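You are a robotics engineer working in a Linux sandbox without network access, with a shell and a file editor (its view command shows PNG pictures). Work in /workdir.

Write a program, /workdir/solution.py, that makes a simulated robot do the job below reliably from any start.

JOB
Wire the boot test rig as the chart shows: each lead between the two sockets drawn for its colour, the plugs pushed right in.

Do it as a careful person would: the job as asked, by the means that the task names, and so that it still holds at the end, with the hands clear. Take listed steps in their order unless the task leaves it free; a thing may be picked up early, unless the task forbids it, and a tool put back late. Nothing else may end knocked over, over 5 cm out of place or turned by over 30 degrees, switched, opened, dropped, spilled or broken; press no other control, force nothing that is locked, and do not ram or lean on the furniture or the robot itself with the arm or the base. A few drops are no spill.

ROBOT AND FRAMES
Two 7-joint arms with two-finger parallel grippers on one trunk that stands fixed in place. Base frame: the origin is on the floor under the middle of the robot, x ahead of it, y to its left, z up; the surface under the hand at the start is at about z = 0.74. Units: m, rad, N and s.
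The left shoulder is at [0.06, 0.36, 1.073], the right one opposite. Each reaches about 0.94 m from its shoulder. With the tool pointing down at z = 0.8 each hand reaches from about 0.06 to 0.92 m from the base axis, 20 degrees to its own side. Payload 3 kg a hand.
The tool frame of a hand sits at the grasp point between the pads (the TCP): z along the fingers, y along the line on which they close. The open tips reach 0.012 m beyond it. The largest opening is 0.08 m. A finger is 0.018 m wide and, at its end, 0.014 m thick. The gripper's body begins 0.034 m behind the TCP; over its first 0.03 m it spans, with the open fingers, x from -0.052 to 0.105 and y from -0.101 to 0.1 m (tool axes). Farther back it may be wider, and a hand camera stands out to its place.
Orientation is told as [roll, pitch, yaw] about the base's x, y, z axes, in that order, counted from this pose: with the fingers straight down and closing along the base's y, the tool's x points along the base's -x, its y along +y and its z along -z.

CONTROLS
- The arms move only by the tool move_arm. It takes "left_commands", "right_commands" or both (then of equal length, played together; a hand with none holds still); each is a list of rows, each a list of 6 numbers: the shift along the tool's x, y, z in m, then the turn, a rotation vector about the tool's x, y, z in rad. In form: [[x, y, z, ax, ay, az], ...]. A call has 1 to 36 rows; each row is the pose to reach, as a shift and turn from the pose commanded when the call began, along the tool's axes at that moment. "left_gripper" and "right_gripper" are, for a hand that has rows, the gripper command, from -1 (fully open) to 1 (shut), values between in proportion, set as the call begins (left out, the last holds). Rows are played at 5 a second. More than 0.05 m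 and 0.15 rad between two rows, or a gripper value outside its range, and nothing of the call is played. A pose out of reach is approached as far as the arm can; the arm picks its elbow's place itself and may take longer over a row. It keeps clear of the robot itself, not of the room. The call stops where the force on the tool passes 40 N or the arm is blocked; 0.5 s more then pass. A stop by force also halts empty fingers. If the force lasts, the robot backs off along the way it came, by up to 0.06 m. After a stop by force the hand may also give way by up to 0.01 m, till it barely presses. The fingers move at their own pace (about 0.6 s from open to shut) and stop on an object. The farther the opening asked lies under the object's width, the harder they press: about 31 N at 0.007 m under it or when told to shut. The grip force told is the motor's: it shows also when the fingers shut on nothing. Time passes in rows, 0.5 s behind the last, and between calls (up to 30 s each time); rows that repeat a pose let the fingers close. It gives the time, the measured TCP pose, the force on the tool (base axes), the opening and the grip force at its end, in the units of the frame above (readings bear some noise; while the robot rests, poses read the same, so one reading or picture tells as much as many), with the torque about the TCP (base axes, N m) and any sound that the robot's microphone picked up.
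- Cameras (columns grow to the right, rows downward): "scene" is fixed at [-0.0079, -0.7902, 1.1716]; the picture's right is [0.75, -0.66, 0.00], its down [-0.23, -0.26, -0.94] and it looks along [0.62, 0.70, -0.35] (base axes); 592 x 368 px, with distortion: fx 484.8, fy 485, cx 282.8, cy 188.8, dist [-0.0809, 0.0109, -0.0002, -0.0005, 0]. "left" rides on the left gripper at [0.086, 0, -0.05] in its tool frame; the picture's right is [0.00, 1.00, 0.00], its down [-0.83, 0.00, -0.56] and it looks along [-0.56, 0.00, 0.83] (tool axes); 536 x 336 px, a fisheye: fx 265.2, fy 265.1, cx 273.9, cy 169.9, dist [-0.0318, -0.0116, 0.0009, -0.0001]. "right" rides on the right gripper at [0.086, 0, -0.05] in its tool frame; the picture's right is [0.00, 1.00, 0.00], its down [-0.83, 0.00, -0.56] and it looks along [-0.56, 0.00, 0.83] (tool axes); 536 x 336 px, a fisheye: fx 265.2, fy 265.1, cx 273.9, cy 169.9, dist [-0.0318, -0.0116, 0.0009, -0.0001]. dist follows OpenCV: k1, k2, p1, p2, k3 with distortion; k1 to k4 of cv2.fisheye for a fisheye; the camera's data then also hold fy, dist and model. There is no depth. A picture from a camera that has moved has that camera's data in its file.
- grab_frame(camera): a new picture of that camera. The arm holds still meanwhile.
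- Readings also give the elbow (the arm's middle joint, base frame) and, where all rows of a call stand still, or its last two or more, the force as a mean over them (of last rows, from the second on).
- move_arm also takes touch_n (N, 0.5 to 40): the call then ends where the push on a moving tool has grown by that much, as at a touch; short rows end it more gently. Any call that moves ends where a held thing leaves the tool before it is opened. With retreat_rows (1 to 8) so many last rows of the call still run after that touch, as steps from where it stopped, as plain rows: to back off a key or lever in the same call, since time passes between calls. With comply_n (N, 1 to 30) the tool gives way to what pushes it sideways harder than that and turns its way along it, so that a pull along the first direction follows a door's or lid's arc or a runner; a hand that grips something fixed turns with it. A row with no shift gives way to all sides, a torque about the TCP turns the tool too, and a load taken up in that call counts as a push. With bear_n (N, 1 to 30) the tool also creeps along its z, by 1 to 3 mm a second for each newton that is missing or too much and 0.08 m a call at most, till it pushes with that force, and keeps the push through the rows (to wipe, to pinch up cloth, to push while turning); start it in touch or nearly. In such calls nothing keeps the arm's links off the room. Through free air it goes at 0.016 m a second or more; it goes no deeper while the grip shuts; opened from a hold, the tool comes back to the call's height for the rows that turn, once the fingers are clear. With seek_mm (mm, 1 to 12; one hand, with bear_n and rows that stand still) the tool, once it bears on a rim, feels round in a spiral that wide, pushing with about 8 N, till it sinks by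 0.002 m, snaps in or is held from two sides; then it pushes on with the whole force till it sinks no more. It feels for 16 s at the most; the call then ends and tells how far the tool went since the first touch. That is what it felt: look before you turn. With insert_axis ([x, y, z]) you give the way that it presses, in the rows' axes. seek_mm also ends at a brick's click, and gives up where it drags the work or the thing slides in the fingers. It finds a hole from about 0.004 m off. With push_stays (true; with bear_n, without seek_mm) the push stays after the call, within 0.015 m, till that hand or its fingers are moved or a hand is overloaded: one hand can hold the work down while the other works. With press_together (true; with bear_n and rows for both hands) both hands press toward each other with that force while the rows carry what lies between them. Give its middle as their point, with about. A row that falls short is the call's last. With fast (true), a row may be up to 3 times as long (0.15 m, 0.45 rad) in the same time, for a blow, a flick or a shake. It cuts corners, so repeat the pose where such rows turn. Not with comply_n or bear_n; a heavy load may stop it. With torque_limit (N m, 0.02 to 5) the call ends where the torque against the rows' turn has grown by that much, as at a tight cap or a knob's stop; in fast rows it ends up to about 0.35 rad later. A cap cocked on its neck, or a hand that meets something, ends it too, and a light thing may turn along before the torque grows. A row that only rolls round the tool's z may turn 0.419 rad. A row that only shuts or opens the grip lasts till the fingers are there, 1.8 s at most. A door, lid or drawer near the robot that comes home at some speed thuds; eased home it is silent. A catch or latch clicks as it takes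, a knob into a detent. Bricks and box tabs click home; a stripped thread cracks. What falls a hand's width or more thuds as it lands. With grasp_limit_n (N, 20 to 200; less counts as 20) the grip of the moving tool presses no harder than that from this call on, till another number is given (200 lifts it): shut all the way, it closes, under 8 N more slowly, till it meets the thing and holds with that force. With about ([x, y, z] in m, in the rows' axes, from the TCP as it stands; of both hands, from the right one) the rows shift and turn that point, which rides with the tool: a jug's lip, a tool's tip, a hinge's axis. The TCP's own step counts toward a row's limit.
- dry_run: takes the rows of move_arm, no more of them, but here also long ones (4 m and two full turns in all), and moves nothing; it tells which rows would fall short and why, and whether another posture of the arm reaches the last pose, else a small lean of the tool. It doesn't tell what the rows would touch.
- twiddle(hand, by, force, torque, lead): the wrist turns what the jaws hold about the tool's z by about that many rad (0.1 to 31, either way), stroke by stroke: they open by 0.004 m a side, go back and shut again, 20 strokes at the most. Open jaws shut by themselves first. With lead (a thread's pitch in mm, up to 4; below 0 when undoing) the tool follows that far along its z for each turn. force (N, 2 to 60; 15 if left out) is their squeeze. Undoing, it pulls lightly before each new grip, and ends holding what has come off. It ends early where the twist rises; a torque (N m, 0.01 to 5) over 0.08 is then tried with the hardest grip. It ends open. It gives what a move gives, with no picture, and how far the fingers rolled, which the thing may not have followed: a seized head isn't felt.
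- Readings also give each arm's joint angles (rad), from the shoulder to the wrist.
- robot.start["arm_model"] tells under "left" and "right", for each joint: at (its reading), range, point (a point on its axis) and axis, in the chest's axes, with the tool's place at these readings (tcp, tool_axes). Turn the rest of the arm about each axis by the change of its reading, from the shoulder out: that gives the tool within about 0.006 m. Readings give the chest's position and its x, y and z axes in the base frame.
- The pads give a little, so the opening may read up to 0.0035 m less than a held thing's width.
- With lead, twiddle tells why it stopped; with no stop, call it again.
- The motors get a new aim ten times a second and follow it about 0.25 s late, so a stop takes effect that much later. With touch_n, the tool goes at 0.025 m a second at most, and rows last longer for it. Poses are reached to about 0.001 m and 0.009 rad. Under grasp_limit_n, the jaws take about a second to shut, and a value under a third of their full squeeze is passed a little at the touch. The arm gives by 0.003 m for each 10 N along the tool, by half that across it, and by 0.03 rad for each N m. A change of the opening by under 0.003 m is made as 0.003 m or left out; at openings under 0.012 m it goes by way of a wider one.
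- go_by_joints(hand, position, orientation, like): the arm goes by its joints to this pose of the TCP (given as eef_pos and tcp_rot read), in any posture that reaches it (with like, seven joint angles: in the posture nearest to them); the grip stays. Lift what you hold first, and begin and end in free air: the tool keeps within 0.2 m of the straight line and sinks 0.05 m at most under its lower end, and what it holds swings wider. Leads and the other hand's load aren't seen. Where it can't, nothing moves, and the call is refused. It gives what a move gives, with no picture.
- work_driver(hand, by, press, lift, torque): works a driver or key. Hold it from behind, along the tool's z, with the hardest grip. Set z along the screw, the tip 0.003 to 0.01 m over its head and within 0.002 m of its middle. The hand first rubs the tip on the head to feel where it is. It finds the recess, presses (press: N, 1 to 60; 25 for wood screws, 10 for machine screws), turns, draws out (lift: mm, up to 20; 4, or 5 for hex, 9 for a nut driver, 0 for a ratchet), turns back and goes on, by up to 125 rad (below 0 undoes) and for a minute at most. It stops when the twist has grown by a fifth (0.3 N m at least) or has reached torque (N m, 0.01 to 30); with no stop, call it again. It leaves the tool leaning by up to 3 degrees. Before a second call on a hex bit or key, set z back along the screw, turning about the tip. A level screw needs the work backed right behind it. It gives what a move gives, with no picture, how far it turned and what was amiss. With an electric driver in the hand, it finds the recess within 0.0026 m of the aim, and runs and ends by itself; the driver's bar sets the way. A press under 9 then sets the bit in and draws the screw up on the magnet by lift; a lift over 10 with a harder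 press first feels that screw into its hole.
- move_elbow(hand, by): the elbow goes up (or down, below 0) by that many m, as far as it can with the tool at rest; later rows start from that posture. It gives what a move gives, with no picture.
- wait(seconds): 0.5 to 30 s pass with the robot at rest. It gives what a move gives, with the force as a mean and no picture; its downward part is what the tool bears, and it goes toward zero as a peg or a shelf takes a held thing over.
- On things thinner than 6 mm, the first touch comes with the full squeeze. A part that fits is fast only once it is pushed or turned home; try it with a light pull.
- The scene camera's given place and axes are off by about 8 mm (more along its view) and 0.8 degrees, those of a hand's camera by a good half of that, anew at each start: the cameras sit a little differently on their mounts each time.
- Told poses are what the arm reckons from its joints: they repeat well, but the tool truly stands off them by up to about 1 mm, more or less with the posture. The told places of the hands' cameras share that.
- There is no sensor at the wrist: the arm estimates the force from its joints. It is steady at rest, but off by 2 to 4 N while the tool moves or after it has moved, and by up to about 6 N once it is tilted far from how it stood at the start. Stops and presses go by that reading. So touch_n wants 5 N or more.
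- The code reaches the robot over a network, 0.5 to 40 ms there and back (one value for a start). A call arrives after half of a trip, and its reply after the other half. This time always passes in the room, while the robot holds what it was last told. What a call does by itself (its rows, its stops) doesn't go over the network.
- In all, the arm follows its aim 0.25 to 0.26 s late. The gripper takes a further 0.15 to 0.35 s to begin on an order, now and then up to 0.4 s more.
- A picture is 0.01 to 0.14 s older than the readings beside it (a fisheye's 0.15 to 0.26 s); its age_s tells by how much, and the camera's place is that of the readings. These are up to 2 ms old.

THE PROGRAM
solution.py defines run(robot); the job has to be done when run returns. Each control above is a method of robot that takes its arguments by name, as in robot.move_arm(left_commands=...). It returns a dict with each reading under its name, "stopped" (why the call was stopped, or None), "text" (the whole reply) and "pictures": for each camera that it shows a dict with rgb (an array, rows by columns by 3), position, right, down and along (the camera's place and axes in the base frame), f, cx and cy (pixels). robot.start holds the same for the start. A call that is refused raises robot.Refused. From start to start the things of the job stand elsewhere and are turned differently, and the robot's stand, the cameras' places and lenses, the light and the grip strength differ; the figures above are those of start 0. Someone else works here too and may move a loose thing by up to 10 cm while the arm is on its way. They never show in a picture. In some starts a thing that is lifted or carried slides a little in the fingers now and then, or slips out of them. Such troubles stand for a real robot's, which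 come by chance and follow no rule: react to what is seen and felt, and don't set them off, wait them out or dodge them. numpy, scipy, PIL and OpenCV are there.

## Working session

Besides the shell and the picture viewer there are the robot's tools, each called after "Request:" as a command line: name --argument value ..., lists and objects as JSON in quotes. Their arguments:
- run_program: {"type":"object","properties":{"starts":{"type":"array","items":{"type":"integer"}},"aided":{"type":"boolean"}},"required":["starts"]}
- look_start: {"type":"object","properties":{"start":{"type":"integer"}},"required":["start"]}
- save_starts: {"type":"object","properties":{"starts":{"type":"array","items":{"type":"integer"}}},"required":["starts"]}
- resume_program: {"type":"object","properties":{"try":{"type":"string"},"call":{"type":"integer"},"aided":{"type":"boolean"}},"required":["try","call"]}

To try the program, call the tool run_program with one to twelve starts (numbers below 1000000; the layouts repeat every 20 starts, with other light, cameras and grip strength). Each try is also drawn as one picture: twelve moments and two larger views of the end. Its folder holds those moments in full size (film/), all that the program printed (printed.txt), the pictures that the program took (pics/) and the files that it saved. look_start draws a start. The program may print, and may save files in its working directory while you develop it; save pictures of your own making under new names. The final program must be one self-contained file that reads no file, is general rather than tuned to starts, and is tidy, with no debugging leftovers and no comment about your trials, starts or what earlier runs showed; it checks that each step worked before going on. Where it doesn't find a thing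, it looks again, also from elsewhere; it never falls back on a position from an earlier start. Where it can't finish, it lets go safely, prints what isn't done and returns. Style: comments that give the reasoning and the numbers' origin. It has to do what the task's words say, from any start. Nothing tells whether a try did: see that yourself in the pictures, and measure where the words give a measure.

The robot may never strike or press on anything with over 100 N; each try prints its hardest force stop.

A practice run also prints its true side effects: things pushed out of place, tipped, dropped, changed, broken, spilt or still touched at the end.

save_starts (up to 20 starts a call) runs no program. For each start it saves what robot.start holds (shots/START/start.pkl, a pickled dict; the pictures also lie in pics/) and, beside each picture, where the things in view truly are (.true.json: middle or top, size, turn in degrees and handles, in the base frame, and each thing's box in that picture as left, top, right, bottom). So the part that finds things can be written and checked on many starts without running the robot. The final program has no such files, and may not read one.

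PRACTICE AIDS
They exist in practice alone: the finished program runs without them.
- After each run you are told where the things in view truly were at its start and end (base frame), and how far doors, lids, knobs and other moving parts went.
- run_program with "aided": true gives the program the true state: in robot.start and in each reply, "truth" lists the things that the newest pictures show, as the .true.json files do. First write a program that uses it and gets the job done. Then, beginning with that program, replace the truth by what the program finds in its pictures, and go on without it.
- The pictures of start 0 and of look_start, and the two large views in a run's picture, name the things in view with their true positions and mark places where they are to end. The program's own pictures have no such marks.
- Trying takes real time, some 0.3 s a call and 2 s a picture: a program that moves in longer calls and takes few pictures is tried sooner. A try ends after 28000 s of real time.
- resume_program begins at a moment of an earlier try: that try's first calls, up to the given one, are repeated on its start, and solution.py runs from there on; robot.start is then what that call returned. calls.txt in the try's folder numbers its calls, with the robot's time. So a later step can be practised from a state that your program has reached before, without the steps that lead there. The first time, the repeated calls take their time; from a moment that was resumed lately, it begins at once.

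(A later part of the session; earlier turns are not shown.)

View /workdir/v/a.png

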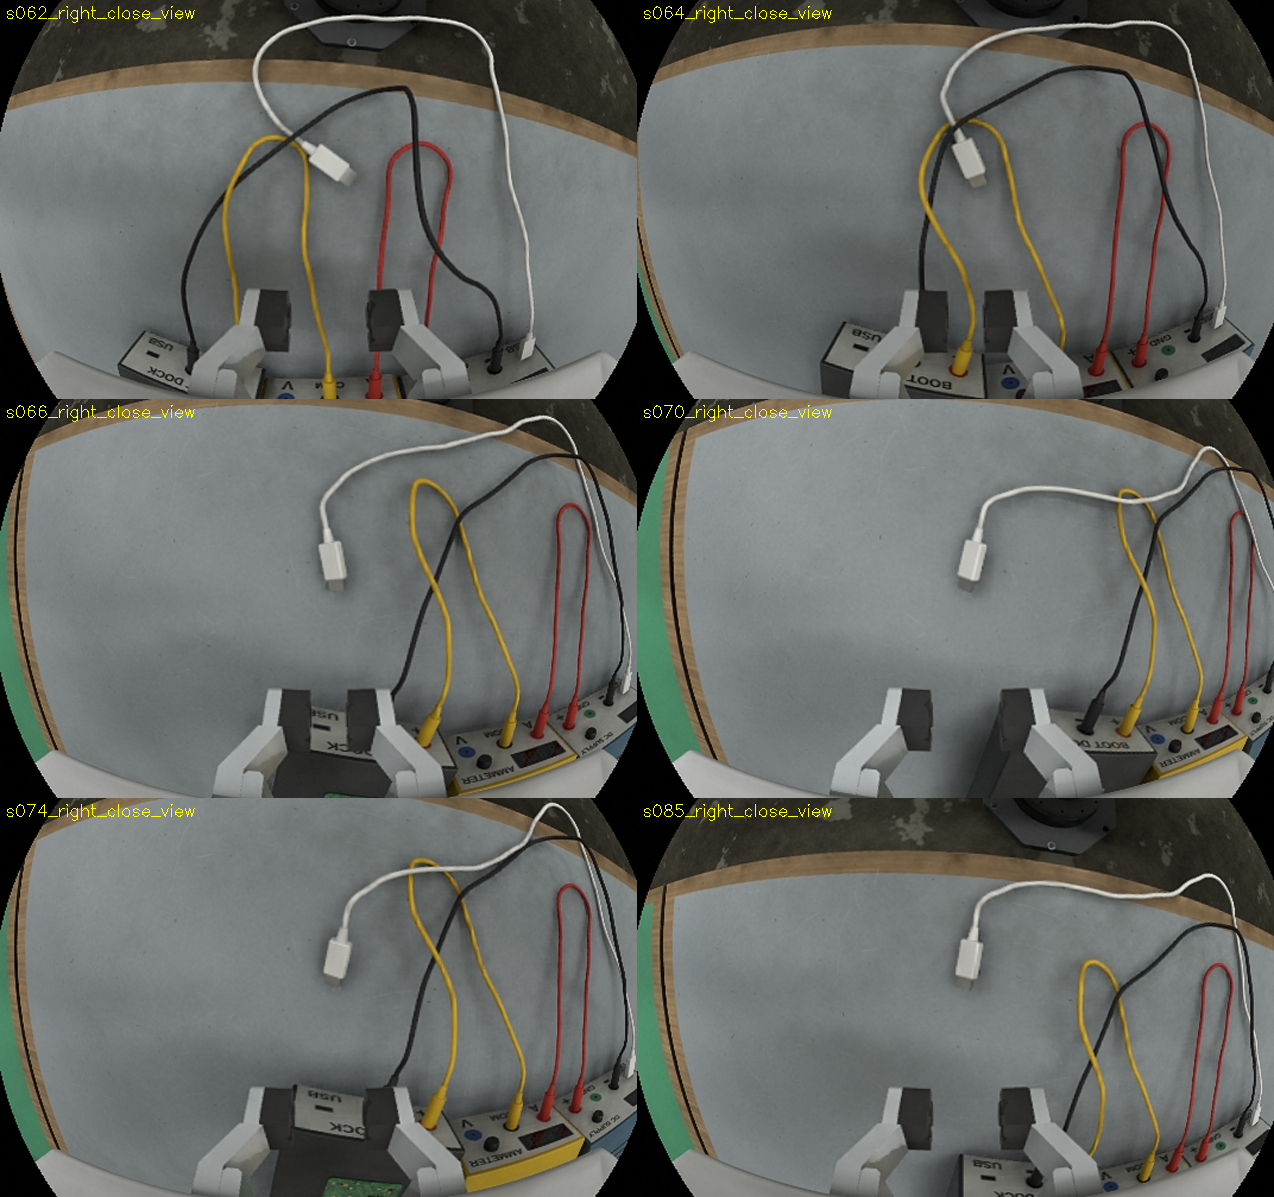

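```bash
cd /workdir && wc -l src/*.py dev/* && cat src/a_facts.py src/b_rig.py
```

```text
   147 src/a_facts.py
   298 src/b_rig.py
   250 src/c_map.py
   167 src/d_hand.py
   108 src/e_plan.py
   399 src/f_job.py
     4 dev/ba.pkl
    66 dev/ba.py
    34 dev/base.py
    39 dev/base2.py
     3 dev/brief.sh
    21 dev/cam.py
    32 dev/e1.py
    44 dev/e2.py
    32 dev/e3.py
    60 dev/e4.py
     6 dev/ed.py
   105 dev/hook.py
    23 dev/k1.py
    13 dev/k2.py
    34 dev/kin.py
    27 dev/kin_in.py
     9 dev/lib.py
    19 dev/m1.py
     0 dev/m12.pkl
    20 dev/m2.py
     9 dev/mk.sh
    11 dev/mont.py
     9 dev/show.py
    27 dev/t1.py
    23 dev/t2.py
    30 dev/t3.py
    19 dev/t4.py
    11 dev/t5.py
    10 dev/t6.py
    18 dev/t7.py
    44 dev/t8.py
     8 dev/tops.py
    28 dev/x1.py
     8 dev/x2.py
  2215 total
"""Wires the boot test rig: four leads, eight plugs, three instruments.

The hand cameras are first calibrated on the instruments' front panels. Then,
plug by plug: find it from above, grip it with the fingers leaning toward its
tip, push it into its socket till it snaps, and look whether it sits flush.
A plug that can't be gripped where it lies is raked or towed to a free place.
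"""
from collections import namedtuple
from functools import partial
from itertools import islice

import cv2
import numpy as np
from scipy.optimize import least_squares, minimize
from scipy.spatial.transform import Rotation

UP = np.array([0.0, 0.0, 1.0])
TABLE_Z = 0.74  # the told height of the bench; the calibration refines it

# ----------------------------------------------------------------------------
# The rig. Lengths are in m, measured in rectified close-up pictures.
# ----------------------------------------------------------------------------

# The chart, with each lead's left socket first. Black and red lie next to the
# panels, where the other leads would cover them, so they are wired first.
CHART = {
    "black": (("supply", "-"), ("dock", "-")),
    "red": (("supply", "+"), ("ammeter", "A")),
    "yellow": (("ammeter", "COM"), ("dock", "+")),
    "white": (("supply", "USB"), ("dock", "USB")),
}

# Paint, as red, green and blue relative to the light grey of a panel.
LIGHT, DARK = (1.0, 1.0, 1.0), (0.15, 0.15, 0.15)
RED, GREEN, BLUE = (1.0, 0.2, 0.2), (0.2, 0.7, 0.3), (0.15, 0.35, 1.0)

SOCKET_HEIGHT = 0.034
CASE_DEPTH = 0.160
# A mark on a panel: its middle (right of the panel's middle, over the bench) and size.
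Mark = namedtuple("Mark", "right up width height round paint")
Case = namedtuple("Case", "width height paint knob marks")


def ring(right, paint):
    return Mark(right, SOCKET_HEIGHT, 0.017, 0.017, True, paint)


def slot(right):
    return Mark(right, SOCKET_HEIGHT, 0.0135, 0.006, False, DARK)


def display(right, up):
    return Mark(right, up, 0.061, 0.022, False, DARK)


CASES = {
    "supply": Case(0.160, 0.095, (0.4, 0.6, 0.75), (0.046, 0.064), {
        "USB": slot(-0.057), "-": ring(-0.019, DARK), "GND": ring(0.019, GREEN),
        "+": ring(0.057, RED), "display": display(-0.040, 0.073)}),
    "ammeter": Case(0.135, 0.085, (1.5, 1.15, 0.2), (0.035, 0.055), {
        "A": ring(-0.042, RED), "COM": ring(0.0, DARK), "V": ring(0.042, BLUE),
        "display": display(-0.0275, 0.063)}),
    "dock": Case(0.140, 0.068, (0.35, 0.35, 0.35), None, {
        "+": ring(-0.044, RED), "-": ring(-0.002, DARK), "USB": slot(0.043)}),
}

# A plug is a metal pin, a body, and a tapered sleeve from which the cable runs.
Shape = namedtuple("Shape", "pin length width height")
BANANA = Shape(0.016, 0.030, 0.012, 0.012)
USB = Shape(0.008, 0.028, 0.016, 0.008)
SLEEVE = 0.009
SHAPES = {"black": BANANA, "red": BANANA, "yellow": BANANA, "white": USB}
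CABLE_LENGTHS = {"black": 0.58, "red": 0.40, "yellow": 0.40, "white": 0.58}

# ----------------------------------------------------------------------------
# The gripper, in tool axes.
# ----------------------------------------------------------------------------

CAMERA = np.array([0.086, 0.0, -0.05])
CAMERA_AXES = np.array([[0.0, 1.0, 0.0], [-0.83, 0.0, -0.56], [-0.56, 0.0, 0.83]])  # right, down, along
FINGER_TIP, FINGER_WIDTH, FINGER_THICKNESS = 0.012, 0.018, 0.014
FULL_OPENING = 0.08
# Boxes (x from, x to, half of y, z from, z to) round the body, the block on its
# back, the camera and the wrist: the told spans, split up after a side view.
HAND_BOXES = ((-0.020, 0.020, 0.101, -0.065, -0.034), (-0.031, 0.031, 0.106, -0.135, -0.065),
              (-0.052, -0.028, 0.017, -0.082, -0.046), (0.070, 0.105, 0.014, -0.086, -0.051),
              (-0.050, 0.050, 0.050, -0.210, -0.100))

# Leaning the fingers 25 degrees toward the plug's tip lifts the block 9 mm over
# the supply at a socket, and keeps the camera 2 cm over the bench at the grip.
LEAN = np.radians(25)
# From the front of the plug's body back to the TCP: the pads lie wholly on the
# body, and the finger tips stay 8 mm off the panel when the plug is home.
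GRIP_BACK = 0.021
SIDE_GAP = 0.0045  # pad to plug before closing: three times the error of a sighting


class Setback(Exception):
    """A step didn't work; the job looks again and retries."""


def heading(yaw):
    return np.array([np.cos(yaw), np.sin(yaw), 0.0])


def turned(yaw):
    """Axes ahead, left and up of something that heads this way."""
    c, s = np.cos(yaw), np.sin(yaw)
    return np.array([[c, -s, 0.0], [s, c, 0.0], [0.0, 0.0, 1.0]])


def tool_axes(yaw, lean):
    """The fingers lean from straight down toward the heading; the camera is behind them."""
    c, s = np.cos(lean), np.sin(lean)
    return turned(yaw) @ np.array([[-c, 0.0, s], [0.0, 1.0, 0.0], [-s, 0.0, -c]])


def wrapped(angle):
    return (angle + np.pi) % (2 * np.pi) - np.pi


def tip_drop(lean):
    """How far the lowest edge of the leaning fingers is under the TCP."""
    return FINGER_TIP * np.cos(lean) + FINGER_WIDTH / 2 * abs(np.sin(lean))


def ramp(values, zero, one):
    return np.clip((values - zero) / (one - zero), 0.0, 1.0).astype(np.float32)


def lattice(*spans, step):
    """Points that fill a box, borders included, at most a step apart."""
    ticks = [np.linspace(a, b, int(np.ceil((b - a) / step - 1e-6)) + 1) for a, b in spans]
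    return np.stack(np.meshgrid(*ticks, indexing="ij"), -1).reshape(-1, len(spans))



def finger_points(opening):
    """Points on each of the two fingers: its tip, and its thicker root."""
    inner = opening / 2
    finger = np.vstack([lattice((-0.01, 0.01), (inner, inner + FINGER_THICKNESS), (-0.007, FINGER_TIP), step=0.007),
                        lattice((-0.011, 0.011), (inner, inner + 0.027), (-0.034, -0.018), step=0.01)])
    return finger, finger * [1, -1, 1]


def disc(radius):
    return cv2.getStructuringElement(cv2.MORPH_ELLIPSE, (2 * radius + 1, 2 * radius + 1))

# ----------------------------------------------------------------------------
# Pictures, and where the instruments stand.
# ----------------------------------------------------------------------------

class View:
    """A picture of a hand camera. mount is that camera's shift and turn from its told pose."""

    def __init__(self, picture, mount, opening):
        self.lens = picture
        self.rgb = picture["rgb"].astype(np.float32)
        self.mount = mount
        self.told_place = np.array(picture["position"], float)
        self.told_axes = np.array([picture[k] for k in ("right", "down", "along")], float)
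        self.opening = opening
        self.mask = self.mask_for = None

    def place(self):
        return self.told_place + self.mount[:3] @ self.told_axes

    def local(self, points, mount):
        told = (points - self.told_place) @ self.told_axes.T
        return (told - mount[:3]) @ Rotation.from_rotvec(mount[3:]).as_matrix()

    def pixels(self, points, mount=None):
        """The cv2.fisheye model."""
        local = self.local(points, self.mount if mount is None else mount)
        radius = np.hypot(local[..., 0], local[..., 1]) + 1e-12
        angle = np.arctan2(radius, local[..., 2])
        bent = angle * np.polyval([*self.lens["dist"][3::-1], 1.0], angle ** 2)
        focal = np.array([self.lens["f"], self.lens["fy"]])
        return local[..., :2] * (bent / radius)[..., None] * focal + [self.lens["cx"], self.lens["cy"]]

    def colours(self, grid):
        """The picture resampled at a two-dimensional grid of points."""
        return cv2.remap(self.rgb, self.pixels(grid).astype(np.float32), None, cv2.INTER_LINEAR)

    def print_at(self, grid, cell):
        """Dark on light detail up to 4 mm thick, rid of shadows; 0 where the grid is out of sight."""
        shade = cv2.GaussianBlur(np.log(self.colours(grid).min(2) + 8.0), (0, 0), 0.7)
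        return np.tanh(4 * (shade - cv2.GaussianBlur(shade, (0, 0), 0.004 / cell))) * self.sees(grid)

    def sees(self, points):
        """Which of a two-dimensional grid of points are in the picture, and not behind the gripper."""
        clear = cv2.remap(self.clear_part(), self.pixels(points).astype(np.float32), None, cv2.INTER_NEAREST)
        local = self.local(points, self.mount)
        return (clear > 0) & (local[..., 1] < 0.75 * local[..., 2])  # the gripper's body begins at 0.9

    def clear_part(self):
        """The picture's lit circle, whose radius is half its width, less the fingers."""
        if self.mask_for != tuple(self.mount):
            self.mask_for = tuple(self.mount)
            mask = np.zeros(self.rgb.shape[:2], np.uint8)
            cv2.circle(mask, (int(self.lens["cx"]), int(self.lens["cy"])), int(0.49 * mask.shape[1]), 1, -1)
            for finger in finger_points(self.opening):
                pixels = self.pixels(self.told_place + (finger - CAMERA) @ CAMERA_AXES.T @ self.told_axes)
                cv2.fillConvexPoly(mask, cv2.convexHull(pixels.astype(np.int32)), 0)
            self.mask = cv2.erode(mask, disc(5), borderValue=0)
        return self.mask


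def mark_outside(mark, right, up):
    """The distance outside a mark's outline (below zero inside), from its middle's offsets."""
    if mark.round:
        return np.hypot(right, up) - mark.width / 2
    return np.maximum(abs(right) - mark.width / 2, abs(up) - mark.height / 2)


def peak_offset(before, peak, after):
    """Where the parabola through three samples has its top."""
    return (before - after) / (2 * (before - 2 * peak + after) - 1e-9)


def panel_points(pose, table_z, right, up, out=0.0):
    """Points on or before a panel; pose is its middle's x and y and the heading into it."""
    right, up, out = np.broadcast_arrays(right, up, out)
    return np.stack([-out, -right, up], -1) @ turned(pose[2]).T + [pose[0], pose[1], table_z]


# The print of a panel, in cells of two sizes.
Face = namedtuple("Face", "clearness coarse fine")
COARSE, FINE = 0.002, 0.001


def face_grid(name, pose, table_z, cell, spare=0.0):
    """Points that cover a panel, and so much beside it."""
    case = CASES[name]
    half = int(case.width / 2 / cell) + int(round(spare / cell))
    return panel_points(pose, table_z, *np.meshgrid(np.arange(-half, half + 1) * cell, np.arange(0.004, case.height, cell)))


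class Rig:
    """The three instruments, the bench's height, and which sockets hold a plug."""

    def __init__(self):
        self.table_z = TABLE_Z
        self.poses = {}
        self.levels = {}  # the bench's height as last seen at each one: the arm's error changes with its posture
        self.faces = {}
        self.filled = set()

    def point(self, name, right, up, out=0.0):
        return panel_points(self.poses[name], self.levels.get(name, self.table_z), right, up, out)

    def mouth(self, socket):
        """A socket's middle and the heading into it."""
        name, label = socket
        return self.point(name, CASES[name].marks[label].right, SOCKET_HEIGHT), self.poses[name][2]

    def front(self):
        """The middle of the row on the bench, and its mean heading."""
        x, y, yaw = np.mean(list(self.poses.values()), axis=0)
        return np.array([x, y, self.table_z]), yaw

    def nearest_heading(self, point):
        return min(self.poses.values(), key=lambda pose: np.linalg.norm(pose[:2] - point[:2]))[2]

    def search(self, view, name):
        """Slides a painted model of an instrument over the bench; says whether it fits anywhere."""
        case, cell, pad = CASES[name], 0.003, 50
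        # Rows of samples across the panel, and one across the lid 4 cm behind it.
        levels = [(up, 0.0) for up in (0.026, SOCKET_HEIGHT, 0.046, 0.063, 0.073) if up < case.height - 0.004]
        levels.append((case.height, -0.04))
        rights = np.arange(-case.width / 2 + 0.005, case.width / 2 - 0.004, 0.005)
        model = np.tile(LIGHT, (len(levels), len(rights), 1))
        for row, (up, _) in zip(model, levels):
            for mark in case.marks.values():
                inside = ramp(mark_outside(mark, rights - mark.right, up - mark.up), 0.003, -0.003)
                row += inside[:, None] * (np.array(mark.paint) - LIGHT)
        model[-1] = case.paint
        model -= model.mean()
        model = (model / np.linalg.norm(model)).astype(np.float32)

        camera = view.place()
        xs = camera[0] + np.arange(0.08 - pad * cell, 0.50 + pad * cell, cell)
        ys = camera[1] + np.arange(-0.45 - pad * cell, 0.45 + pad * cell, cell)
        plane = np.stack(np.meshgrid(xs, ys, [self.table_z], indexing="ij"), -1)[:, :, 0]
        layers = [view.colours(plane + up * UP) for up, _ in levels]
        sums = [np.dstack([layer.sum(2), (layer ** 2).sum(2)]) for layer in layers]
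        rows, columns = len(xs) - 2 * pad, len(ys) - 2 * pad
        best, pose = 0.0, None
        for yaw in np.radians(np.arange(-36, 37, 4)):
            match = np.zeros((rows, columns), np.float32)
            moments = np.zeros((rows, columns, 2), np.float32)
            for layer, total, paints, (_, out) in zip(layers, sums, model, levels):
                shifts = np.rint(panel_points((0, 0, yaw), 0, rights, 0, out) / cell).astype(int) + pad
                for (i, j, _), paint in zip(shifts, paints):
                    match += cv2.transform(layer[i:i + rows, j:j + columns], paint[None])
                    moments += total[i:i + rows, j:j + columns]
            spread = moments[..., 1] - moments[..., 0] ** 2 / model.size
            score = match / np.sqrt(spread + 25 * model.size)  # 5 grey levels of grain
            i, j = np.unravel_index(score.argmax(), score.shape)
            if score[i, j] > best:
                best, pose = score[i, j], np.array([xs[i + pad], ys[j + pad], yaw])
        if best > 0.7:
            self.poses[name] = pose
        return best > 0.7

    def sight_mark(self, view, name, mark, reach):
        """The pixel of a mark's middle, looked for within reach of its expected place, or None."""
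        cell = 0.0005
        middle = self.point(name, mark.right, mark.up)
        ray = middle - view.place()
        distance = np.linalg.norm(ray)
        # Too small or too foreshortened marks are not measured.
        if distance > 0.5 or ray @ heading(self.poses[name][2]) < 0.35 * distance:
            return None
        spare = int(reach / cell)
        half = [int((size / 2 + 0.0025) / cell) + spare for size in (mark.width, mark.height)]
        right, up = np.meshgrid(*[np.arange(-n, n + 1) * cell for n in half])
        grid = self.point(name, mark.right + right, mark.up + up)
        if not view.sees(grid[spare:-spare:4, spare:-spare:4]).all():
            return None
        # Every mark is dark in at least one colour channel, the panel in none.
        template = ramp(mark_outside(mark, right, up), -0.0006, 0.0006)[spare:-spare, spare:-spare]
        score = cv2.matchTemplate(view.colours(grid).min(2), template, cv2.TM_CCOEFF_NORMED)
        i, j = np.unravel_index(score.argmax(), score.shape)
        if score[i, j] < 0.75 or min(i, j) == 0 or max(i, j) == 2 * spare:
            return None
        right = (j - spare + peak_offset(*score[i, j - 1:j + 2])) * cell
        up = (i - spare + peak_offset(*score[i - 1:i + 2, j])) * cell
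        return view.pixels(self.point(name, mark.right + right, mark.up + up))

    def sight_panel(self, view, name, reach):
        """Rows of (right, up, pixel column, pixel row) for the marks in sight."""
        sighted = [(mark, self.sight_mark(view, name, mark, reach)) for mark in CASES[name].marks.values()]
        return np.array([(m.right, m.up, *pixel) for m, pixel in sighted if pixel is not None]).reshape(-1, 4)

    def calibrate(self, views, mount):
        """Fits one camera's mount, the instruments and the bench's height to pictures from many sides.

        The told mount is some 5 mm off, more than a socket forgives. Returns the median miss in px.
        """
        names = list(self.poses)
        for reach in (0.014, 0.006, 0.003):
            seen = [(view, k, self.sight_panel(view, name, reach)) for view in views for k, name in enumerate(names)]
            seen = [entry for entry in seen if len(entry[2])]
            if sum(len(marks) for _, _, marks in seen) < 12:
                return np.inf
            start = np.r_[mount, self.table_z, np.ravel([self.poses[name] for name in names])]
            expected = np.r_[np.zeros(6), TABLE_Z, start[7:]]
            spread = np.r_[[0.005] * 3, [0.01] * 3, 0.001, [0.02, 0.02, 0.1] * len(names)]

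            def misses(x):
                pixels = [view.pixels(panel_points(x[7 + 3 * k:], x[6], marks[:, 0], marks[:, 1]), x[:6]) - marks[:, 2:]
                          for view, k, marks in seen]
                return np.r_[np.concatenate(pixels).ravel(), 0.5 * (x - expected) / spread]

            fit = least_squares(misses, start, loss="cauchy", f_scale=3.0 if reach > 0.01 else 0.7, x_scale=spread)
            mount[:], self.table_z = fit.x[:6], fit.x[6]
            self.poses.update(zip(names, fit.x[7:].reshape(-1, 3)))
        return np.median(abs(fit.fun[:-len(start)]))

    def learn_faces(self, views):
        """Keeps the clearest picture of each panel: its print stays in view when plugs hide the sockets."""
        for name, pose in self.poses.items():
            grid = face_grid(name, pose, self.table_z, 0.01)
            for view in views:
                area = cv2.contourArea(cv2.convexHull(view.pixels(grid).reshape(-1, 2).astype(np.float32)))
                clearness = area * view.sees(grid).mean() ** 4
                if name not in self.faces or clearness > self.faces[name].clearness:
                    self.faces[name] = Face(clearness, *[view.print_at(face_grid(name, pose, self.table_z, cell), cell)
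                                                         for cell in (COARSE, FINE)])

    def follow(self, view, name):
        """Updates the pose of an instrument, which slides under a push or may be moved; says whether it was seen."""
        for reach, turns in ((0.03, (-5, 0, 5)), (0.12, range(-25, 26, 5))):
            likeness, pose, level = self._fit_face(view, name, self._slide_face(view, name, reach, turns))
            if likeness > 0.45:  # a match gives 0.6 to 0.95, a wrong place up to 0.35
                self.poses[name], self.levels[name] = pose, level
                return True
        return False

    def _slide_face(self, view, name, reach, turns):
        """The pose within reach at which the panel's print fits best."""
        x, y, yaw = best_pose = self.poses[name]
        best = 0.0
        for way in yaw + np.radians(turns):
            for ahead in np.arange(-reach, reach + COARSE, 1.5 * COARSE):
                pose = np.r_[[x, y] + ahead * heading(way)[:2], way]
                strip = view.print_at(face_grid(name, pose, self.table_z, COARSE, reach), COARSE)
                score = cv2.matchTemplate(strip, self.faces[name].coarse, cv2.TM_CCORR)[0]
                if score.max() > best:
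                    right = (score.argmax() - len(score) // 2) * COARSE
                    best, best_pose = score.max(), np.r_[panel_points(pose, 0, right, 0)[:2], way]
        return best_pose

    def _fit_face(self, view, name, pose):
        """Refines a pose and the level under it; returns the correlation too."""
        face = self.faces[name].fine
        # The last step is along the line of sight, where only the print's size changes.
        sight = panel_points(pose, self.table_z, 0.0, SOCKET_HEIGHT) - view.place()
        steps = np.diag([0.001, 0.001, 0.02, 0.0])
        steps[3, [0, 1, 3]] = 0.004 * sight / np.linalg.norm(sight)
        start = np.r_[pose, self.table_z]

        def unlikeness(change):
            *place, level = start + change @ steps
            seen = view.print_at(face_grid(name, place, level, FINE), FINE)
            likeness = (seen * face).sum() / (np.linalg.norm(seen) * np.linalg.norm(face[seen != 0]) + 1e-9)
            return 0.003 * ((level - self.table_z) / 0.002) ** 2 - likeness * min(1.0, 3 * (seen != 0).mean())

        fit = minimize(unlikeness, np.zeros(4), method="Nelder-Mead",
                       options={"initial_simplex": np.vstack([np.zeros(4), np.eye(4)]), "xatol": 0.03, "fatol": 1e-3})
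        found = start + fit.x @ steps
        return -fit.fun, found[:3], found[3]

    def blocks(self):
        """Boxes (instrument, right from, to, out from, to, height) round cases, knobs and fitted plugs."""
        for name, case in CASES.items():
            yield name, -case.width / 2, case.width / 2, -CASE_DEPTH, 0.0, case.height
            if case.knob:
                yield name, case.knob[0] - 0.008, case.knob[0] + 0.008, 0.0, 0.013, case.knob[1] + 0.008
        for name, label in self.filled:
            right = CASES[name].marks[label].right
            yield name, right - 0.007, right + 0.007, 0.0, 0.038, SOCKET_HEIGHT + 0.005

    def clearance(self, points):
        """The least distance of these points from the blocks."""
        least = np.inf
        for name, right0, right1, out0, out1, height in self.blocks():
            ahead, left, up = ((points - self.point(name, 0.0, 0.0)) @ turned(self.poses[name][2])).T
            gaps = np.maximum([np.maximum(right0 + left, -left - right1),
                               np.maximum(out0 + ahead, -ahead - out1), up - height], 0.0)
            least = min(least, np.sqrt((gaps ** 2).sum(0).min()))
        return least

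    def hand_clearance(self, pose, opening):
        return self.clearance(pose[:3] + np.vstack([HAND_POINTS, *finger_points(opening)]) @ tool_axes(*pose[3:]).T)


def box_skin(x0, x1, half_y, z0, z1):
    points = lattice((x0, x1), (-half_y, half_y), (z0, z1), step=0.01)
    return points[np.isclose(points, [x0, -half_y, z1]).any(1) | np.isclose(points, [x1, half_y, z1]).any(1)]


HAND_POINTS = np.vstack([box_skin(*box) for box in HAND_BOXES])
```

```bash
cd /workdir && cat src/c_map.py src/d_hand.py
```

```text
# ----------------------------------------------------------------------------
# The leads on the bench.
# ----------------------------------------------------------------------------

# middle: of the body, on the bench; yaw: where the pin points; cable: points along it, from the body on.
Plug = namedtuple("Plug", "colour middle yaw score cable")
TRACE_STEP = 0.005


def outline_weights(shape):
    """Points (ahead, left) round a plug's middle, weighted for its colour (+) or against it (-)."""
    front, side = shape.length / 2, shape.width / 2
    # The USB shell may shine as white as its body; a pin is too thin to matter.
    beyond = shape.pin + 0.001 if shape is USB else 0.0008
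    patches = (((-front + 0.0008, front - 0.0008), (0.001, side - 0.0008), 0.75),
               ((-front - SLEEVE, -front - 0.001), (0.0008, 0.0016), 0.15),
               ((-front - SLEEVE - 0.008, -front - SLEEVE), (0.0005, 0.0005), 0.10),
               ((-front, front), (side + 0.001, side + 0.003), -0.35),
               ((-front - 0.007, -front - 0.0008), (0.0046, side + 0.001), -0.30),
               ((front + beyond, front + beyond + 0.006), (0.001, side), -0.35))
    points, weights = [], []
    for ahead, left, weight in patches:
        half = lattice(ahead, left, step=0.002)
        points += [half, half * [1, -1]]
        weights += [weight / (2 * len(half))] * (2 * len(half))
    return np.vstack(points), np.array(weights, np.float32)


def placed(points, poses):
    """Points (ahead, left) set down at each pose (x, y, yaw): poses by points by 2."""
    poses = np.atleast_2d(poses)[:, None]
    c, s = np.cos(poses[..., 2]), np.sin(poses[..., 2])
    return np.stack([poses[..., 0] + c * points[:, 0] - s * points[:, 1],
                     poses[..., 1] + s * points[:, 0] + c * points[:, 1]], -1)


def distinct(plugs):
    """The likely ones of these plugs that don't overlap a better one, the surest first."""
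    kept = []
    for plug in sorted(plugs, key=lambda plug: -plug.score):
        offsets = [abs((plug.middle - other.middle) @ turned(other.yaw)) for other in kept]
        if plug.score > 0.62 and all(ahead > 0.026 or left > 0.010 for ahead, left, _ in offsets):
            kept.append(plug)
    return kept


class BenchMap:
    """A picture laid flat on the bench, 1 mm a cell, and how surely each cell shows each lead."""

    CELL = 0.001

    def __init__(self, view, rig, middle, half_x, half_y):
        self.rig = rig
        self.corner = middle[:2] - [half_x, half_y]
        xs, ys = (np.arange(0, 2 * half, self.CELL) + start for half, start in zip((half_x, half_y), self.corner))
        level = rig.table_z + 0.005  # the plugs' axes are 4 and 6 mm high
        grid = np.stack(np.meshgrid(xs, ys, [level], indexing="ij"), -1)[:, :, 0]
        self.seen = view.sees(grid) & ~self._hidden(view.place(), level, grid.shape[:2])
        rgb = cv2.GaussianBlur(view.colours(grid), (0, 0), 0.6) + 1.0

        # The strip before the panels is surely bench: its grey takes out the colour cast.
        front, yaw = rig.front()
        out = (front - grid) @ heading(yaw)
        strip = self.seen & (out > 0.02) & (out < 0.25)
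        if strip.sum() < 1000:
            raise Setback("too little of the bench is in view")
        rgb /= np.median(rgb[strip], axis=0)
        red, green, blue = np.moveaxis(rgb, 2, 0)
        light = rgb.mean(2)
        tint = (rgb.max(2) - rgb.min(2)) / (light + 0.15)
        grey = self.seen & (tint < 0.2) & (light > 0.55)
        self.bench = self._bench(grey) & self.seen

        # Shadows and vignetting: compare each cell with the bare bench round it.
        bare = grey & self.bench
        for blur in (25, 10):
            weight = bare.astype(np.float32)
            around = ((cv2.GaussianBlur(light * weight, (0, 0), blur) + 1e-3)
                      / (cv2.GaussianBlur(weight, (0, 0), blur) + 1e-3))
            bare = grey & self.bench & (abs(light / around - 1) < 0.17)
        contrast = light / around

        # The limits lie midway between each lead and its nearest rival: the wooden
        # rim (18 mm wide) for red and yellow, shadows for black, the bench for white.
        self.open_top = self.seen & (out > -0.005) & (cv2.dilate(self.bench.astype(np.uint8), disc(15)) > 0)
        redness, yellowness = (red - green) / (red + green), (green - blue) / (green + blue)
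        yellowness += 0.1 * (cv2.erode(self.bench.astype(np.uint8), disc(3)) > 0)  # no wood there
        self.paint = {
            "red": ramp(redness, 0.24, 0.42) * self.seen,
            "yellow": ramp(yellowness, 0.29, 0.50) * ramp(redness, 0.34, 0.24) * ramp(red / around, 0.6, 0.9) * self.seen,
            "black": ramp(contrast, 0.68, 0.47) * ramp(tint, 0.35, 0.22) * self.seen,
            "white": ramp(contrast, 1.10, 1.26) * ramp(tint, 0.40, 0.25) * self.seen,
        }
        # A thin cable blurs into the bench, but on the bench any tint gives it away.
        self.tinted = (cv2.erode(self.bench.astype(np.uint8), disc(3)) > 0) & (tint > 0.33)
        self.gleam = np.minimum(contrast, rgb.min(2) / around + 0.1).astype(np.float32) * self.seen

    def _cells(self, points):
        return ((points[..., :2] - self.corner) / self.CELL)[..., ::-1]

    def _hidden(self, camera, level, shape):
        """Where the instruments and their plugs cover the bench, with 3 mm to spare."""
        mask = np.zeros(shape, np.uint8)
        for name, right0, right1, out0, out1, height in self.rig.blocks():
            low = SOCKET_HEIGHT - 0.007 if out1 > 0 else 0.0
            corners = self.rig.point(name, *np.meshgrid([right0, right1], [low, height], [out0, out1])).reshape(-1, 3)
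            drop = np.maximum(camera[2] - corners[:, 2:], 0.01)
            shadow = camera + (corners - camera) * (camera[2] - level) / drop
            cv2.fillConvexPoly(mask, cv2.convexHull(np.rint(self._cells(shadow)).astype(np.int32)), 1)
        return cv2.dilate(mask, disc(3)) > 0

    @staticmethod
    def _bench(grey):
        """The convex hull of the largest grey area, once the cables across it are bridged."""
        solid = cv2.morphologyEx(grey.astype(np.uint8), cv2.MORPH_OPEN, disc(4))
        solid = cv2.morphologyEx(solid, cv2.MORPH_CLOSE, disc(7))
        outlines, _ = cv2.findContours(solid, cv2.RETR_EXTERNAL, cv2.CHAIN_APPROX_SIMPLE)
        if not outlines:
            raise Setback("the bench is not in view")
        return cv2.fillConvexPoly(np.zeros_like(solid), cv2.convexHull(max(outlines, key=cv2.contourArea)), 1) > 0

    def read(self, layer, points):
        """A layer's values at a two-dimensional array of points; 0 off the map."""
        cells = self._cells(points).astype(np.float32)
        layer = layer.astype(np.float32, copy=False)
        return np.vstack([cv2.remap(layer, cells[k:k + 30000], None, cv2.INTER_LINEAR)  # remap's size limit
                          for k in range(0, len(cells), 30000)])

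    def plugs(self, colour):
        """The loose plugs of a colour, the surest first."""
        # Bridges what hides a plug's colour: the sheen on its back, or a cable across it.
        crossing = cv2.dilate(sum(paint for other, paint in self.paint.items() if other != colour), disc(1))
        narrow, wide = (cv2.morphologyEx(self.paint[colour], cv2.MORPH_CLOSE, disc(size)) for size in (2, 5))
        paint = np.maximum(narrow if colour == "black" else self.paint[colour], np.minimum(wide, crossing))
        points, weights = outline_weights(SHAPES[colour])

        def scores(poses):
            return self.read(paint, placed(points, poses)) @ weights

        # Only a plug's body, not a 4 mm cable, fills a 7 mm square.
        thick = ((cv2.blur(paint, (7, 7)) > 0.75) & self.open_top).astype(np.uint8)
        count, labels = cv2.connectedComponents(cv2.dilate(thick, disc(3)))
        yaws = np.radians(np.arange(0, 360, 10))
        found = []
        for label in range(1, count):
            spots = np.argwhere(labels[::3, ::3] == label) * 3 * self.CELL + self.corner
            if not 12 < len(spots) < 1500:
                continue
            poses = np.c_[np.repeat(spots, len(yaws), axis=0), np.tile(yaws, len(spots))]
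            rough = scores(poses)
            for _ in range(2):  # a lead's two plugs may lie side by side
                if rough.max() < 0.35:
                    break
                first = poses[rough.argmax()]
                both_ways = [self._settle(colour, scores, first + [0, 0, turn]) for turn in (0, np.pi)]
                found.append(max(both_ways, key=lambda plug: plug.score))
                rough[np.linalg.norm(poses[:, :2] - first[:2], axis=1) < 0.010] = 0
        return distinct(found)

    def _settle(self, colour, scores, pose):
        """Refines a pose; a cable that leaves the rear end tells the plug's direction."""
        scale = np.array([0.002, 0.002, 0.1])
        fit = minimize(lambda x: -scores(pose + x * scale)[0], np.zeros(3), method="Nelder-Mead",
                       options={"initial_simplex": np.vstack([np.zeros(3), np.eye(3)]), "xatol": 0.03})
        x, y, yaw = pose + fit.x * scale
        middle = np.array([x, y, self.rig.table_z])
        cable = self._trace(colour, middle, yaw)
        bonus = 0.15 * np.clip((len(cable) - 7) / 4, 0, 1)  # a pin ends after 7 points at most
        if SHAPES[colour] is BANANA:
            bonus += self._pin(middle, yaw)
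        return Plug(colour, middle, wrapped(yaw), bonus - fit.fun, cable)

    def _pin(self, middle, yaw):
        """From -0.1 to 0.1, by how brightly a line of metal stands out before a banana plug's body."""
        ahead, left = np.meshgrid(BANANA.length / 2 + np.arange(0.003, 0.013, 0.001), np.arange(-4, 5) * 0.001)
        lines = self.read(self.gleam, placed(np.c_[ahead.ravel(), left.ravel()], (*middle[:2], yaw))).reshape(ahead.shape)
        excess = lines[2:7].max(0) - np.maximum(lines[0], lines[-1])
        return 0.2 * ramp(np.median(excess), 0.03, 0.2) - 0.1

    def _trace(self, colour, middle, yaw):
        """Follows the cable for up to 25 cm, also under a crossing one."""
        reach = SHAPES[colour].length / 2 + SLEEVE
        path = [middle - heading(yaw) * back for back in np.arange(0, reach, TRACE_STEP)]
        probe = np.c_[np.arange(0.003, 0.016, 0.001), np.zeros(13)]
        bends = np.radians(np.arange(-30, 31, 3))
        way, sure = yaw + np.pi, len(path)
        while len(path) < 50 and len(path) < sure + 4:
            poses = np.c_[np.tile(path[-1][:2], (len(bends), 1)), way + bends]
            support = self.read(self.paint[colour], placed(probe, poses)).mean(1) - 0.15 * abs(bends)
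            way += bends[support.argmax()]
            path.append(path[-1] + TRACE_STEP * heading(way))
            if self.read(self.paint[colour], path[-1][None, None])[0, 0] > 0.3:
                sure = len(path)
        return np.array(path[:sure])

    def _cover(self, plug, points):
        """The cells of a plug and of so many points of its cable, with 3 mm for blur and shadows."""
        shape = SHAPES[plug.colour]
        mask = np.zeros(self.seen.shape, np.uint8)
        front, side = shape.length / 2 + 0.003, shape.width / 2 + 0.003
        body = placed(np.array([(-front, -side), (-front, side), (front, side), (front, -side)]),
                      (*plug.middle[:2], plug.yaw))
        cv2.fillConvexPoly(mask, np.rint(self._cells(body[0])).astype(np.int32), 1)
        tip = plug.middle + heading(plug.yaw) * (shape.length / 2 + shape.pin)
        for line, width in ((plug.cable[:points], 0.012), ([plug.middle, tip], 2 * side if shape is USB else 0.01)):
            cv2.polylines(mask, [np.rint(self._cells(np.array(line))).astype(np.int32)], False, 1, int(width / self.CELL))
        return mask > 0

    def free_room(self, plug=None, points=0):
        """Each cell's distance from anything but so many points of this plug and its cable."""
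        taken = (self.tinted | (sum(self.paint.values()) > 0.6)) & self.open_top
        if points:
            taken &= ~self._cover(plug, points)
            for colour in {"red", "yellow"} - {plug.colour}:
                taken |= self.paint[colour] > 0.7
        # Specks of grain or dirt are no obstacles.
        _, labels, stats, _ = cv2.connectedComponentsWithStats(taken.astype(np.uint8))
        taken &= stats[labels, cv2.CC_STAT_AREA] > 20
        return cv2.distanceTransform((~taken).astype(np.uint8), cv2.DIST_L2, 5) * self.CELL


def plug_gap(view, rig, socket, colour):
    """How far a plug stands out of its socket, by its body's rear shoulder; None if none is there."""
    shape, (name, label) = SHAPES[colour], socket
    cell = 0.0005
    outs = np.arange(0.008, shape.length + shape.pin + 0.012, cell)
    sides = np.arange(-0.015, 0.0151, cell)
    out, side = np.meshgrid(outs, sides, indexing="ij")
    rgb = view.colours(rig.point(name, CASES[name].marks[label].right + side, SOCKET_HEIGHT, out))
    bench = np.median(view.colours(rig.point(name, side * 5, 0.0, out + 0.03)), axis=(0, 1))
    red, green, blue = np.moveaxis((rgb + 1.0) / bench, 2, 0)
    paint = {"red": 2 * (red - green) / (red + green), "yellow": 2 * (green - blue) / (green + blue),
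             "black": -np.log(np.maximum(red, blue)), "white": np.log(np.minimum(red, blue))}[colour]

    def strip(inner, outer, sign):
        return paint[:, (sign * sides >= inner) & (sign * sides <= outer)].mean(1)

    # Beside the sleeve, the body's colour ends in a step; the rest of the body stands out from its flanks.
    window = int(0.004 / cell)
    step = np.r_[-np.ones(window), 0, np.ones(window)] / window
    steps = sum(np.convolve(strip(0.0038, shape.width / 2 - 0.0005, sign), step, "valid") for sign in (-1, 1)) / 2
    flanks = np.minimum(*[strip(shape.width / 2 + 0.003, 0.015, sign) for sign in (-1, 1)])
    core = paint[:, abs(sides) < shape.width / 2 - 0.001].mean(1)
    first = int((shape.length - 0.005 - outs[window]) / cell)
    k = first + steps[first:].argmax()
    if steps[k] < 0.1 or np.median((core - flanks)[k + window - int(0.012 / cell):k + window]) < 0.18:
        return None
    return outs[k + window] - shape.length


# ----------------------------------------------------------------------------
# The arms. A pose is (x, y, z, yaw, lean) of the TCP.
# ----------------------------------------------------------------------------

TRAVEL_HEIGHT = 0.135  # of the TCP: all of the hand then passes 2 cm over the supply
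TOUCH = 10.0  # N; the force reading is up to 6 N off in a moving, tilted hand
LIGHT_TOUCH = 6.0  # N; enough at 5 mm/s, and too little to slide an instrument
CREEP = 0.005  # m a row: the 0.025 m/s that a call with touch_n goes at most
GIVE = 0.00035  # m by which the arm gives to 1 N along a plug or the fingers


def raised(pose, by):
    return pose + [0, 0, by, 0, 0]


def advanced(pose, by):
    return pose + np.r_[by * heading(pose[3]), 0, 0]


class Hand:
    """One arm, its gripper and its camera."""

    def __init__(self, robot, side, rig):
        self.robot, self.side, self.rig = robot, side, rig
        self.sign = 1 if side == "left" else -1
        self.mount = np.zeros(6)
        self.reply = robot.start
        self.yaw = 0.0  # counted on through whole turns, as the wrist winds up
        self.snapped = False

    def reading(self, name):
        return np.array(self.reply[f"{self.side}_{name}"])

    def axes(self):
        return Rotation.from_euler("xyz", self.reading("tcp_rot")).as_matrix() @ tool_axes(0, 0)

    def pose(self):
        _, left, fingers = self.axes().T
        yaw = self.yaw + wrapped(np.arctan2(-left[0], left[1]) - self.yaw)
        return np.r_[self.reading("eef_pos"), yaw, np.arctan2(fingers @ heading(yaw), -fingers[2])]

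    def wound(self, pose):
        """The same pose, its yaw nearest to the middle of the wrist's range."""
        middle = np.arctan2(pose[1] - 0.36 * self.sign, pose[0] - 0.06) - self.sign * np.pi / 4
        return np.r_[pose[:3], middle + wrapped(pose[3] - middle), pose[4]]

    def track(self, goals, step, turn):
        """(place, axes, yaw) for each row from the measured pose through the goals."""
        now = self.pose()
        roll = Rotation.from_matrix(tool_axes(*now[3:]).T @ self.axes()).as_rotvec()
        track = []
        for goal in goals:
            way = goal - now
            count = 1 + int(max(np.linalg.norm(way[:3]) / step, (np.linalg.norm(way[3:]) + np.linalg.norm(roll)) / turn))
            for share in np.arange(1, count + 1) / count:
                pose = now + share * way
                track.append((pose[:3], tool_axes(*pose[3:]) @ Rotation.from_rotvec((1 - share) * roll).as_matrix(), pose[3]))
            now, roll = goal, np.zeros(3)
        return track

    def rows(self, track, place, axes):
        """The track as rows of move_arm; turns are counted on beyond half a turn."""
        rows, last = [], np.zeros(3)
        for to, turned_to, _ in track:
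            turn = Rotation.from_matrix(axes.T @ turned_to).as_rotvec()
            long_way = turn * (1 - 2 * np.pi / max(np.linalg.norm(turn), 1e-6))
            last = min(turn, long_way, key=lambda turn: np.linalg.norm(turn - last))
            rows.append(np.r_[(to - place) @ axes, last].tolist())
        return {f"{self.side}_commands": rows}

    def play(self, **arguments):
        """One call of move_arm; returns why it stopped, or None."""
        self.reply = self.robot.move_arm(**arguments)
        self.snapped |= "snap" in str(self.reply.get("heard"))
        return self.reply["stopped"]

    def move(self, *goals, step=0.04, rest=0, **options):
        """Goes through the goals and rests so many rows; returns why it stopped, or None."""
        track = self.track(goals, step, 3 * step if step > 0.03 else 0.1)
        track += track[-1:] * rest
        place, axes = self.reading("eef_pos"), self.axes()
        while track:
            size = 36 if abs(track[:36][-1][2] - self.yaw) < 2.5 else 20  # a call turns by less than half a turn
            part, track = track[:size], track[size:]
            stopped = self.play(**self.rows(part, place, axes), **options)
            place, axes, self.yaw = part[-1]
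            if not stopped and np.linalg.norm(self.reading("eef_pos") - place) > 0.012:
                stopped = "out of reach"
            if stopped:
                return stopped
        return None

    def go(self, *goals, **options):
        stopped = self.move(*goals, **options)
        if stopped:
            raise Setback(f"the {self.side} hand stopped: {stopped}")

    def hold_still(self, rows, **options):
        return self.play(**{f"{self.side}_commands": [[0.0] * 6] * rows}, **options)

    def shove(self, shift, rows, **options):
        """Shifts the commanded pose, so that a push that is already on stays on."""
        steps = np.arange(1, rows + 1)[:, None] / rows * np.r_[shift @ self.axes(), 0, 0, 0]
        return self.play(**{f"{self.side}_commands": steps.tolist()}, **options)

    def push(self, way):
        """The force with which the hand pushes that way."""
        return -self.reading("wrist_force") @ way

    def ease(self, way):
        """Takes back a push, all but the 3 N that the reading may be off, so that the hand won't spring."""
        if self.push(way) > 5.0:
            self.shove(-way * (self.push(way) - 3.0) * GIVE, 2)

    def fingers(self, opening):
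        """The argument of move_arm for this opening."""
        return {f"{self.side}_gripper": float(1 - 2 * opening / FULL_OPENING)}

    def set_opening(self, opening):
        """Moves the fingers, which take up to 1.3 s, and returns their opening."""
        self.hold_still(4, **self.fingers(opening))
        return float(self.reading("gripper_width"))

    def over(self, pose):
        """The pose, raised to the travelling height if it is lower."""
        return raised(pose, max(0.0, self.rig.table_z + TRAVEL_HEIGHT - pose[2]))

    def way_over(self, goal):
        """Straight up, which is always clear, and across to over the goal."""
        return [self.over(self.pose()), self.over(self.wound(goal))]

    def reaches(self, *goals):
        """Whether the arm gets to each of these poses in turn, by way of the travelling height."""
        way = [self.over(self.pose())]
        for goal in map(self.wound, goals):
            way += [self.over(goal), goal, self.over(goal)]
        rows = self.rows(self.track(way[:-1], 0.3, 0.9), self.reading("eef_pos"), self.axes())
        try:
            return "every row is in reach" in self.robot.dry_run(**rows)["text"]
        except self.robot.Refused:
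            return False

    def view(self):
        picture = self.robot.grab_frame(camera=self.side)["pictures"][self.side]
        return View(picture, self.mount, float(self.reading("gripper_width")))

    def look_from(self, camera, yaw, lean, **options):
        """A picture from there, or from as near as the arm gets. Two rows of rest outlast its age."""
        goal = np.r_[camera - tool_axes(yaw, lean) @ CAMERA, yaw, lean]
        if self.move(*self.way_over(goal), rest=2, **options):
            self.hold_still(2)
        return self.view()

    def park(self):
        """Goes aside, and into a middling posture: the elbow wanders during long work."""
        aside = np.array([0.38, 0.6 * self.sign, 1.03, 0.0, 0.0])
        self.move(self.over(self.pose()))
        # Toward the trunk first: a stretched arm can't rise.
        self.move(self.pose() + [min(0.0, 0.5 - self.pose()[0]), 0, 0, 0, 0], aside)
        if max(abs(self.reading("joint angles")[[2, 4]])) > 0.7:
            try:
                self.reply = self.robot.go_by_joints(hand=self.side, position=aside[:3].tolist(), orientation=[0.0] * 3,
                                                     like=[-0.6, -0.4, 0.0, 2.6, 0.0, 1.0, -0.6])
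                self.yaw = 0.0
            except self.robot.Refused:
                pass
```

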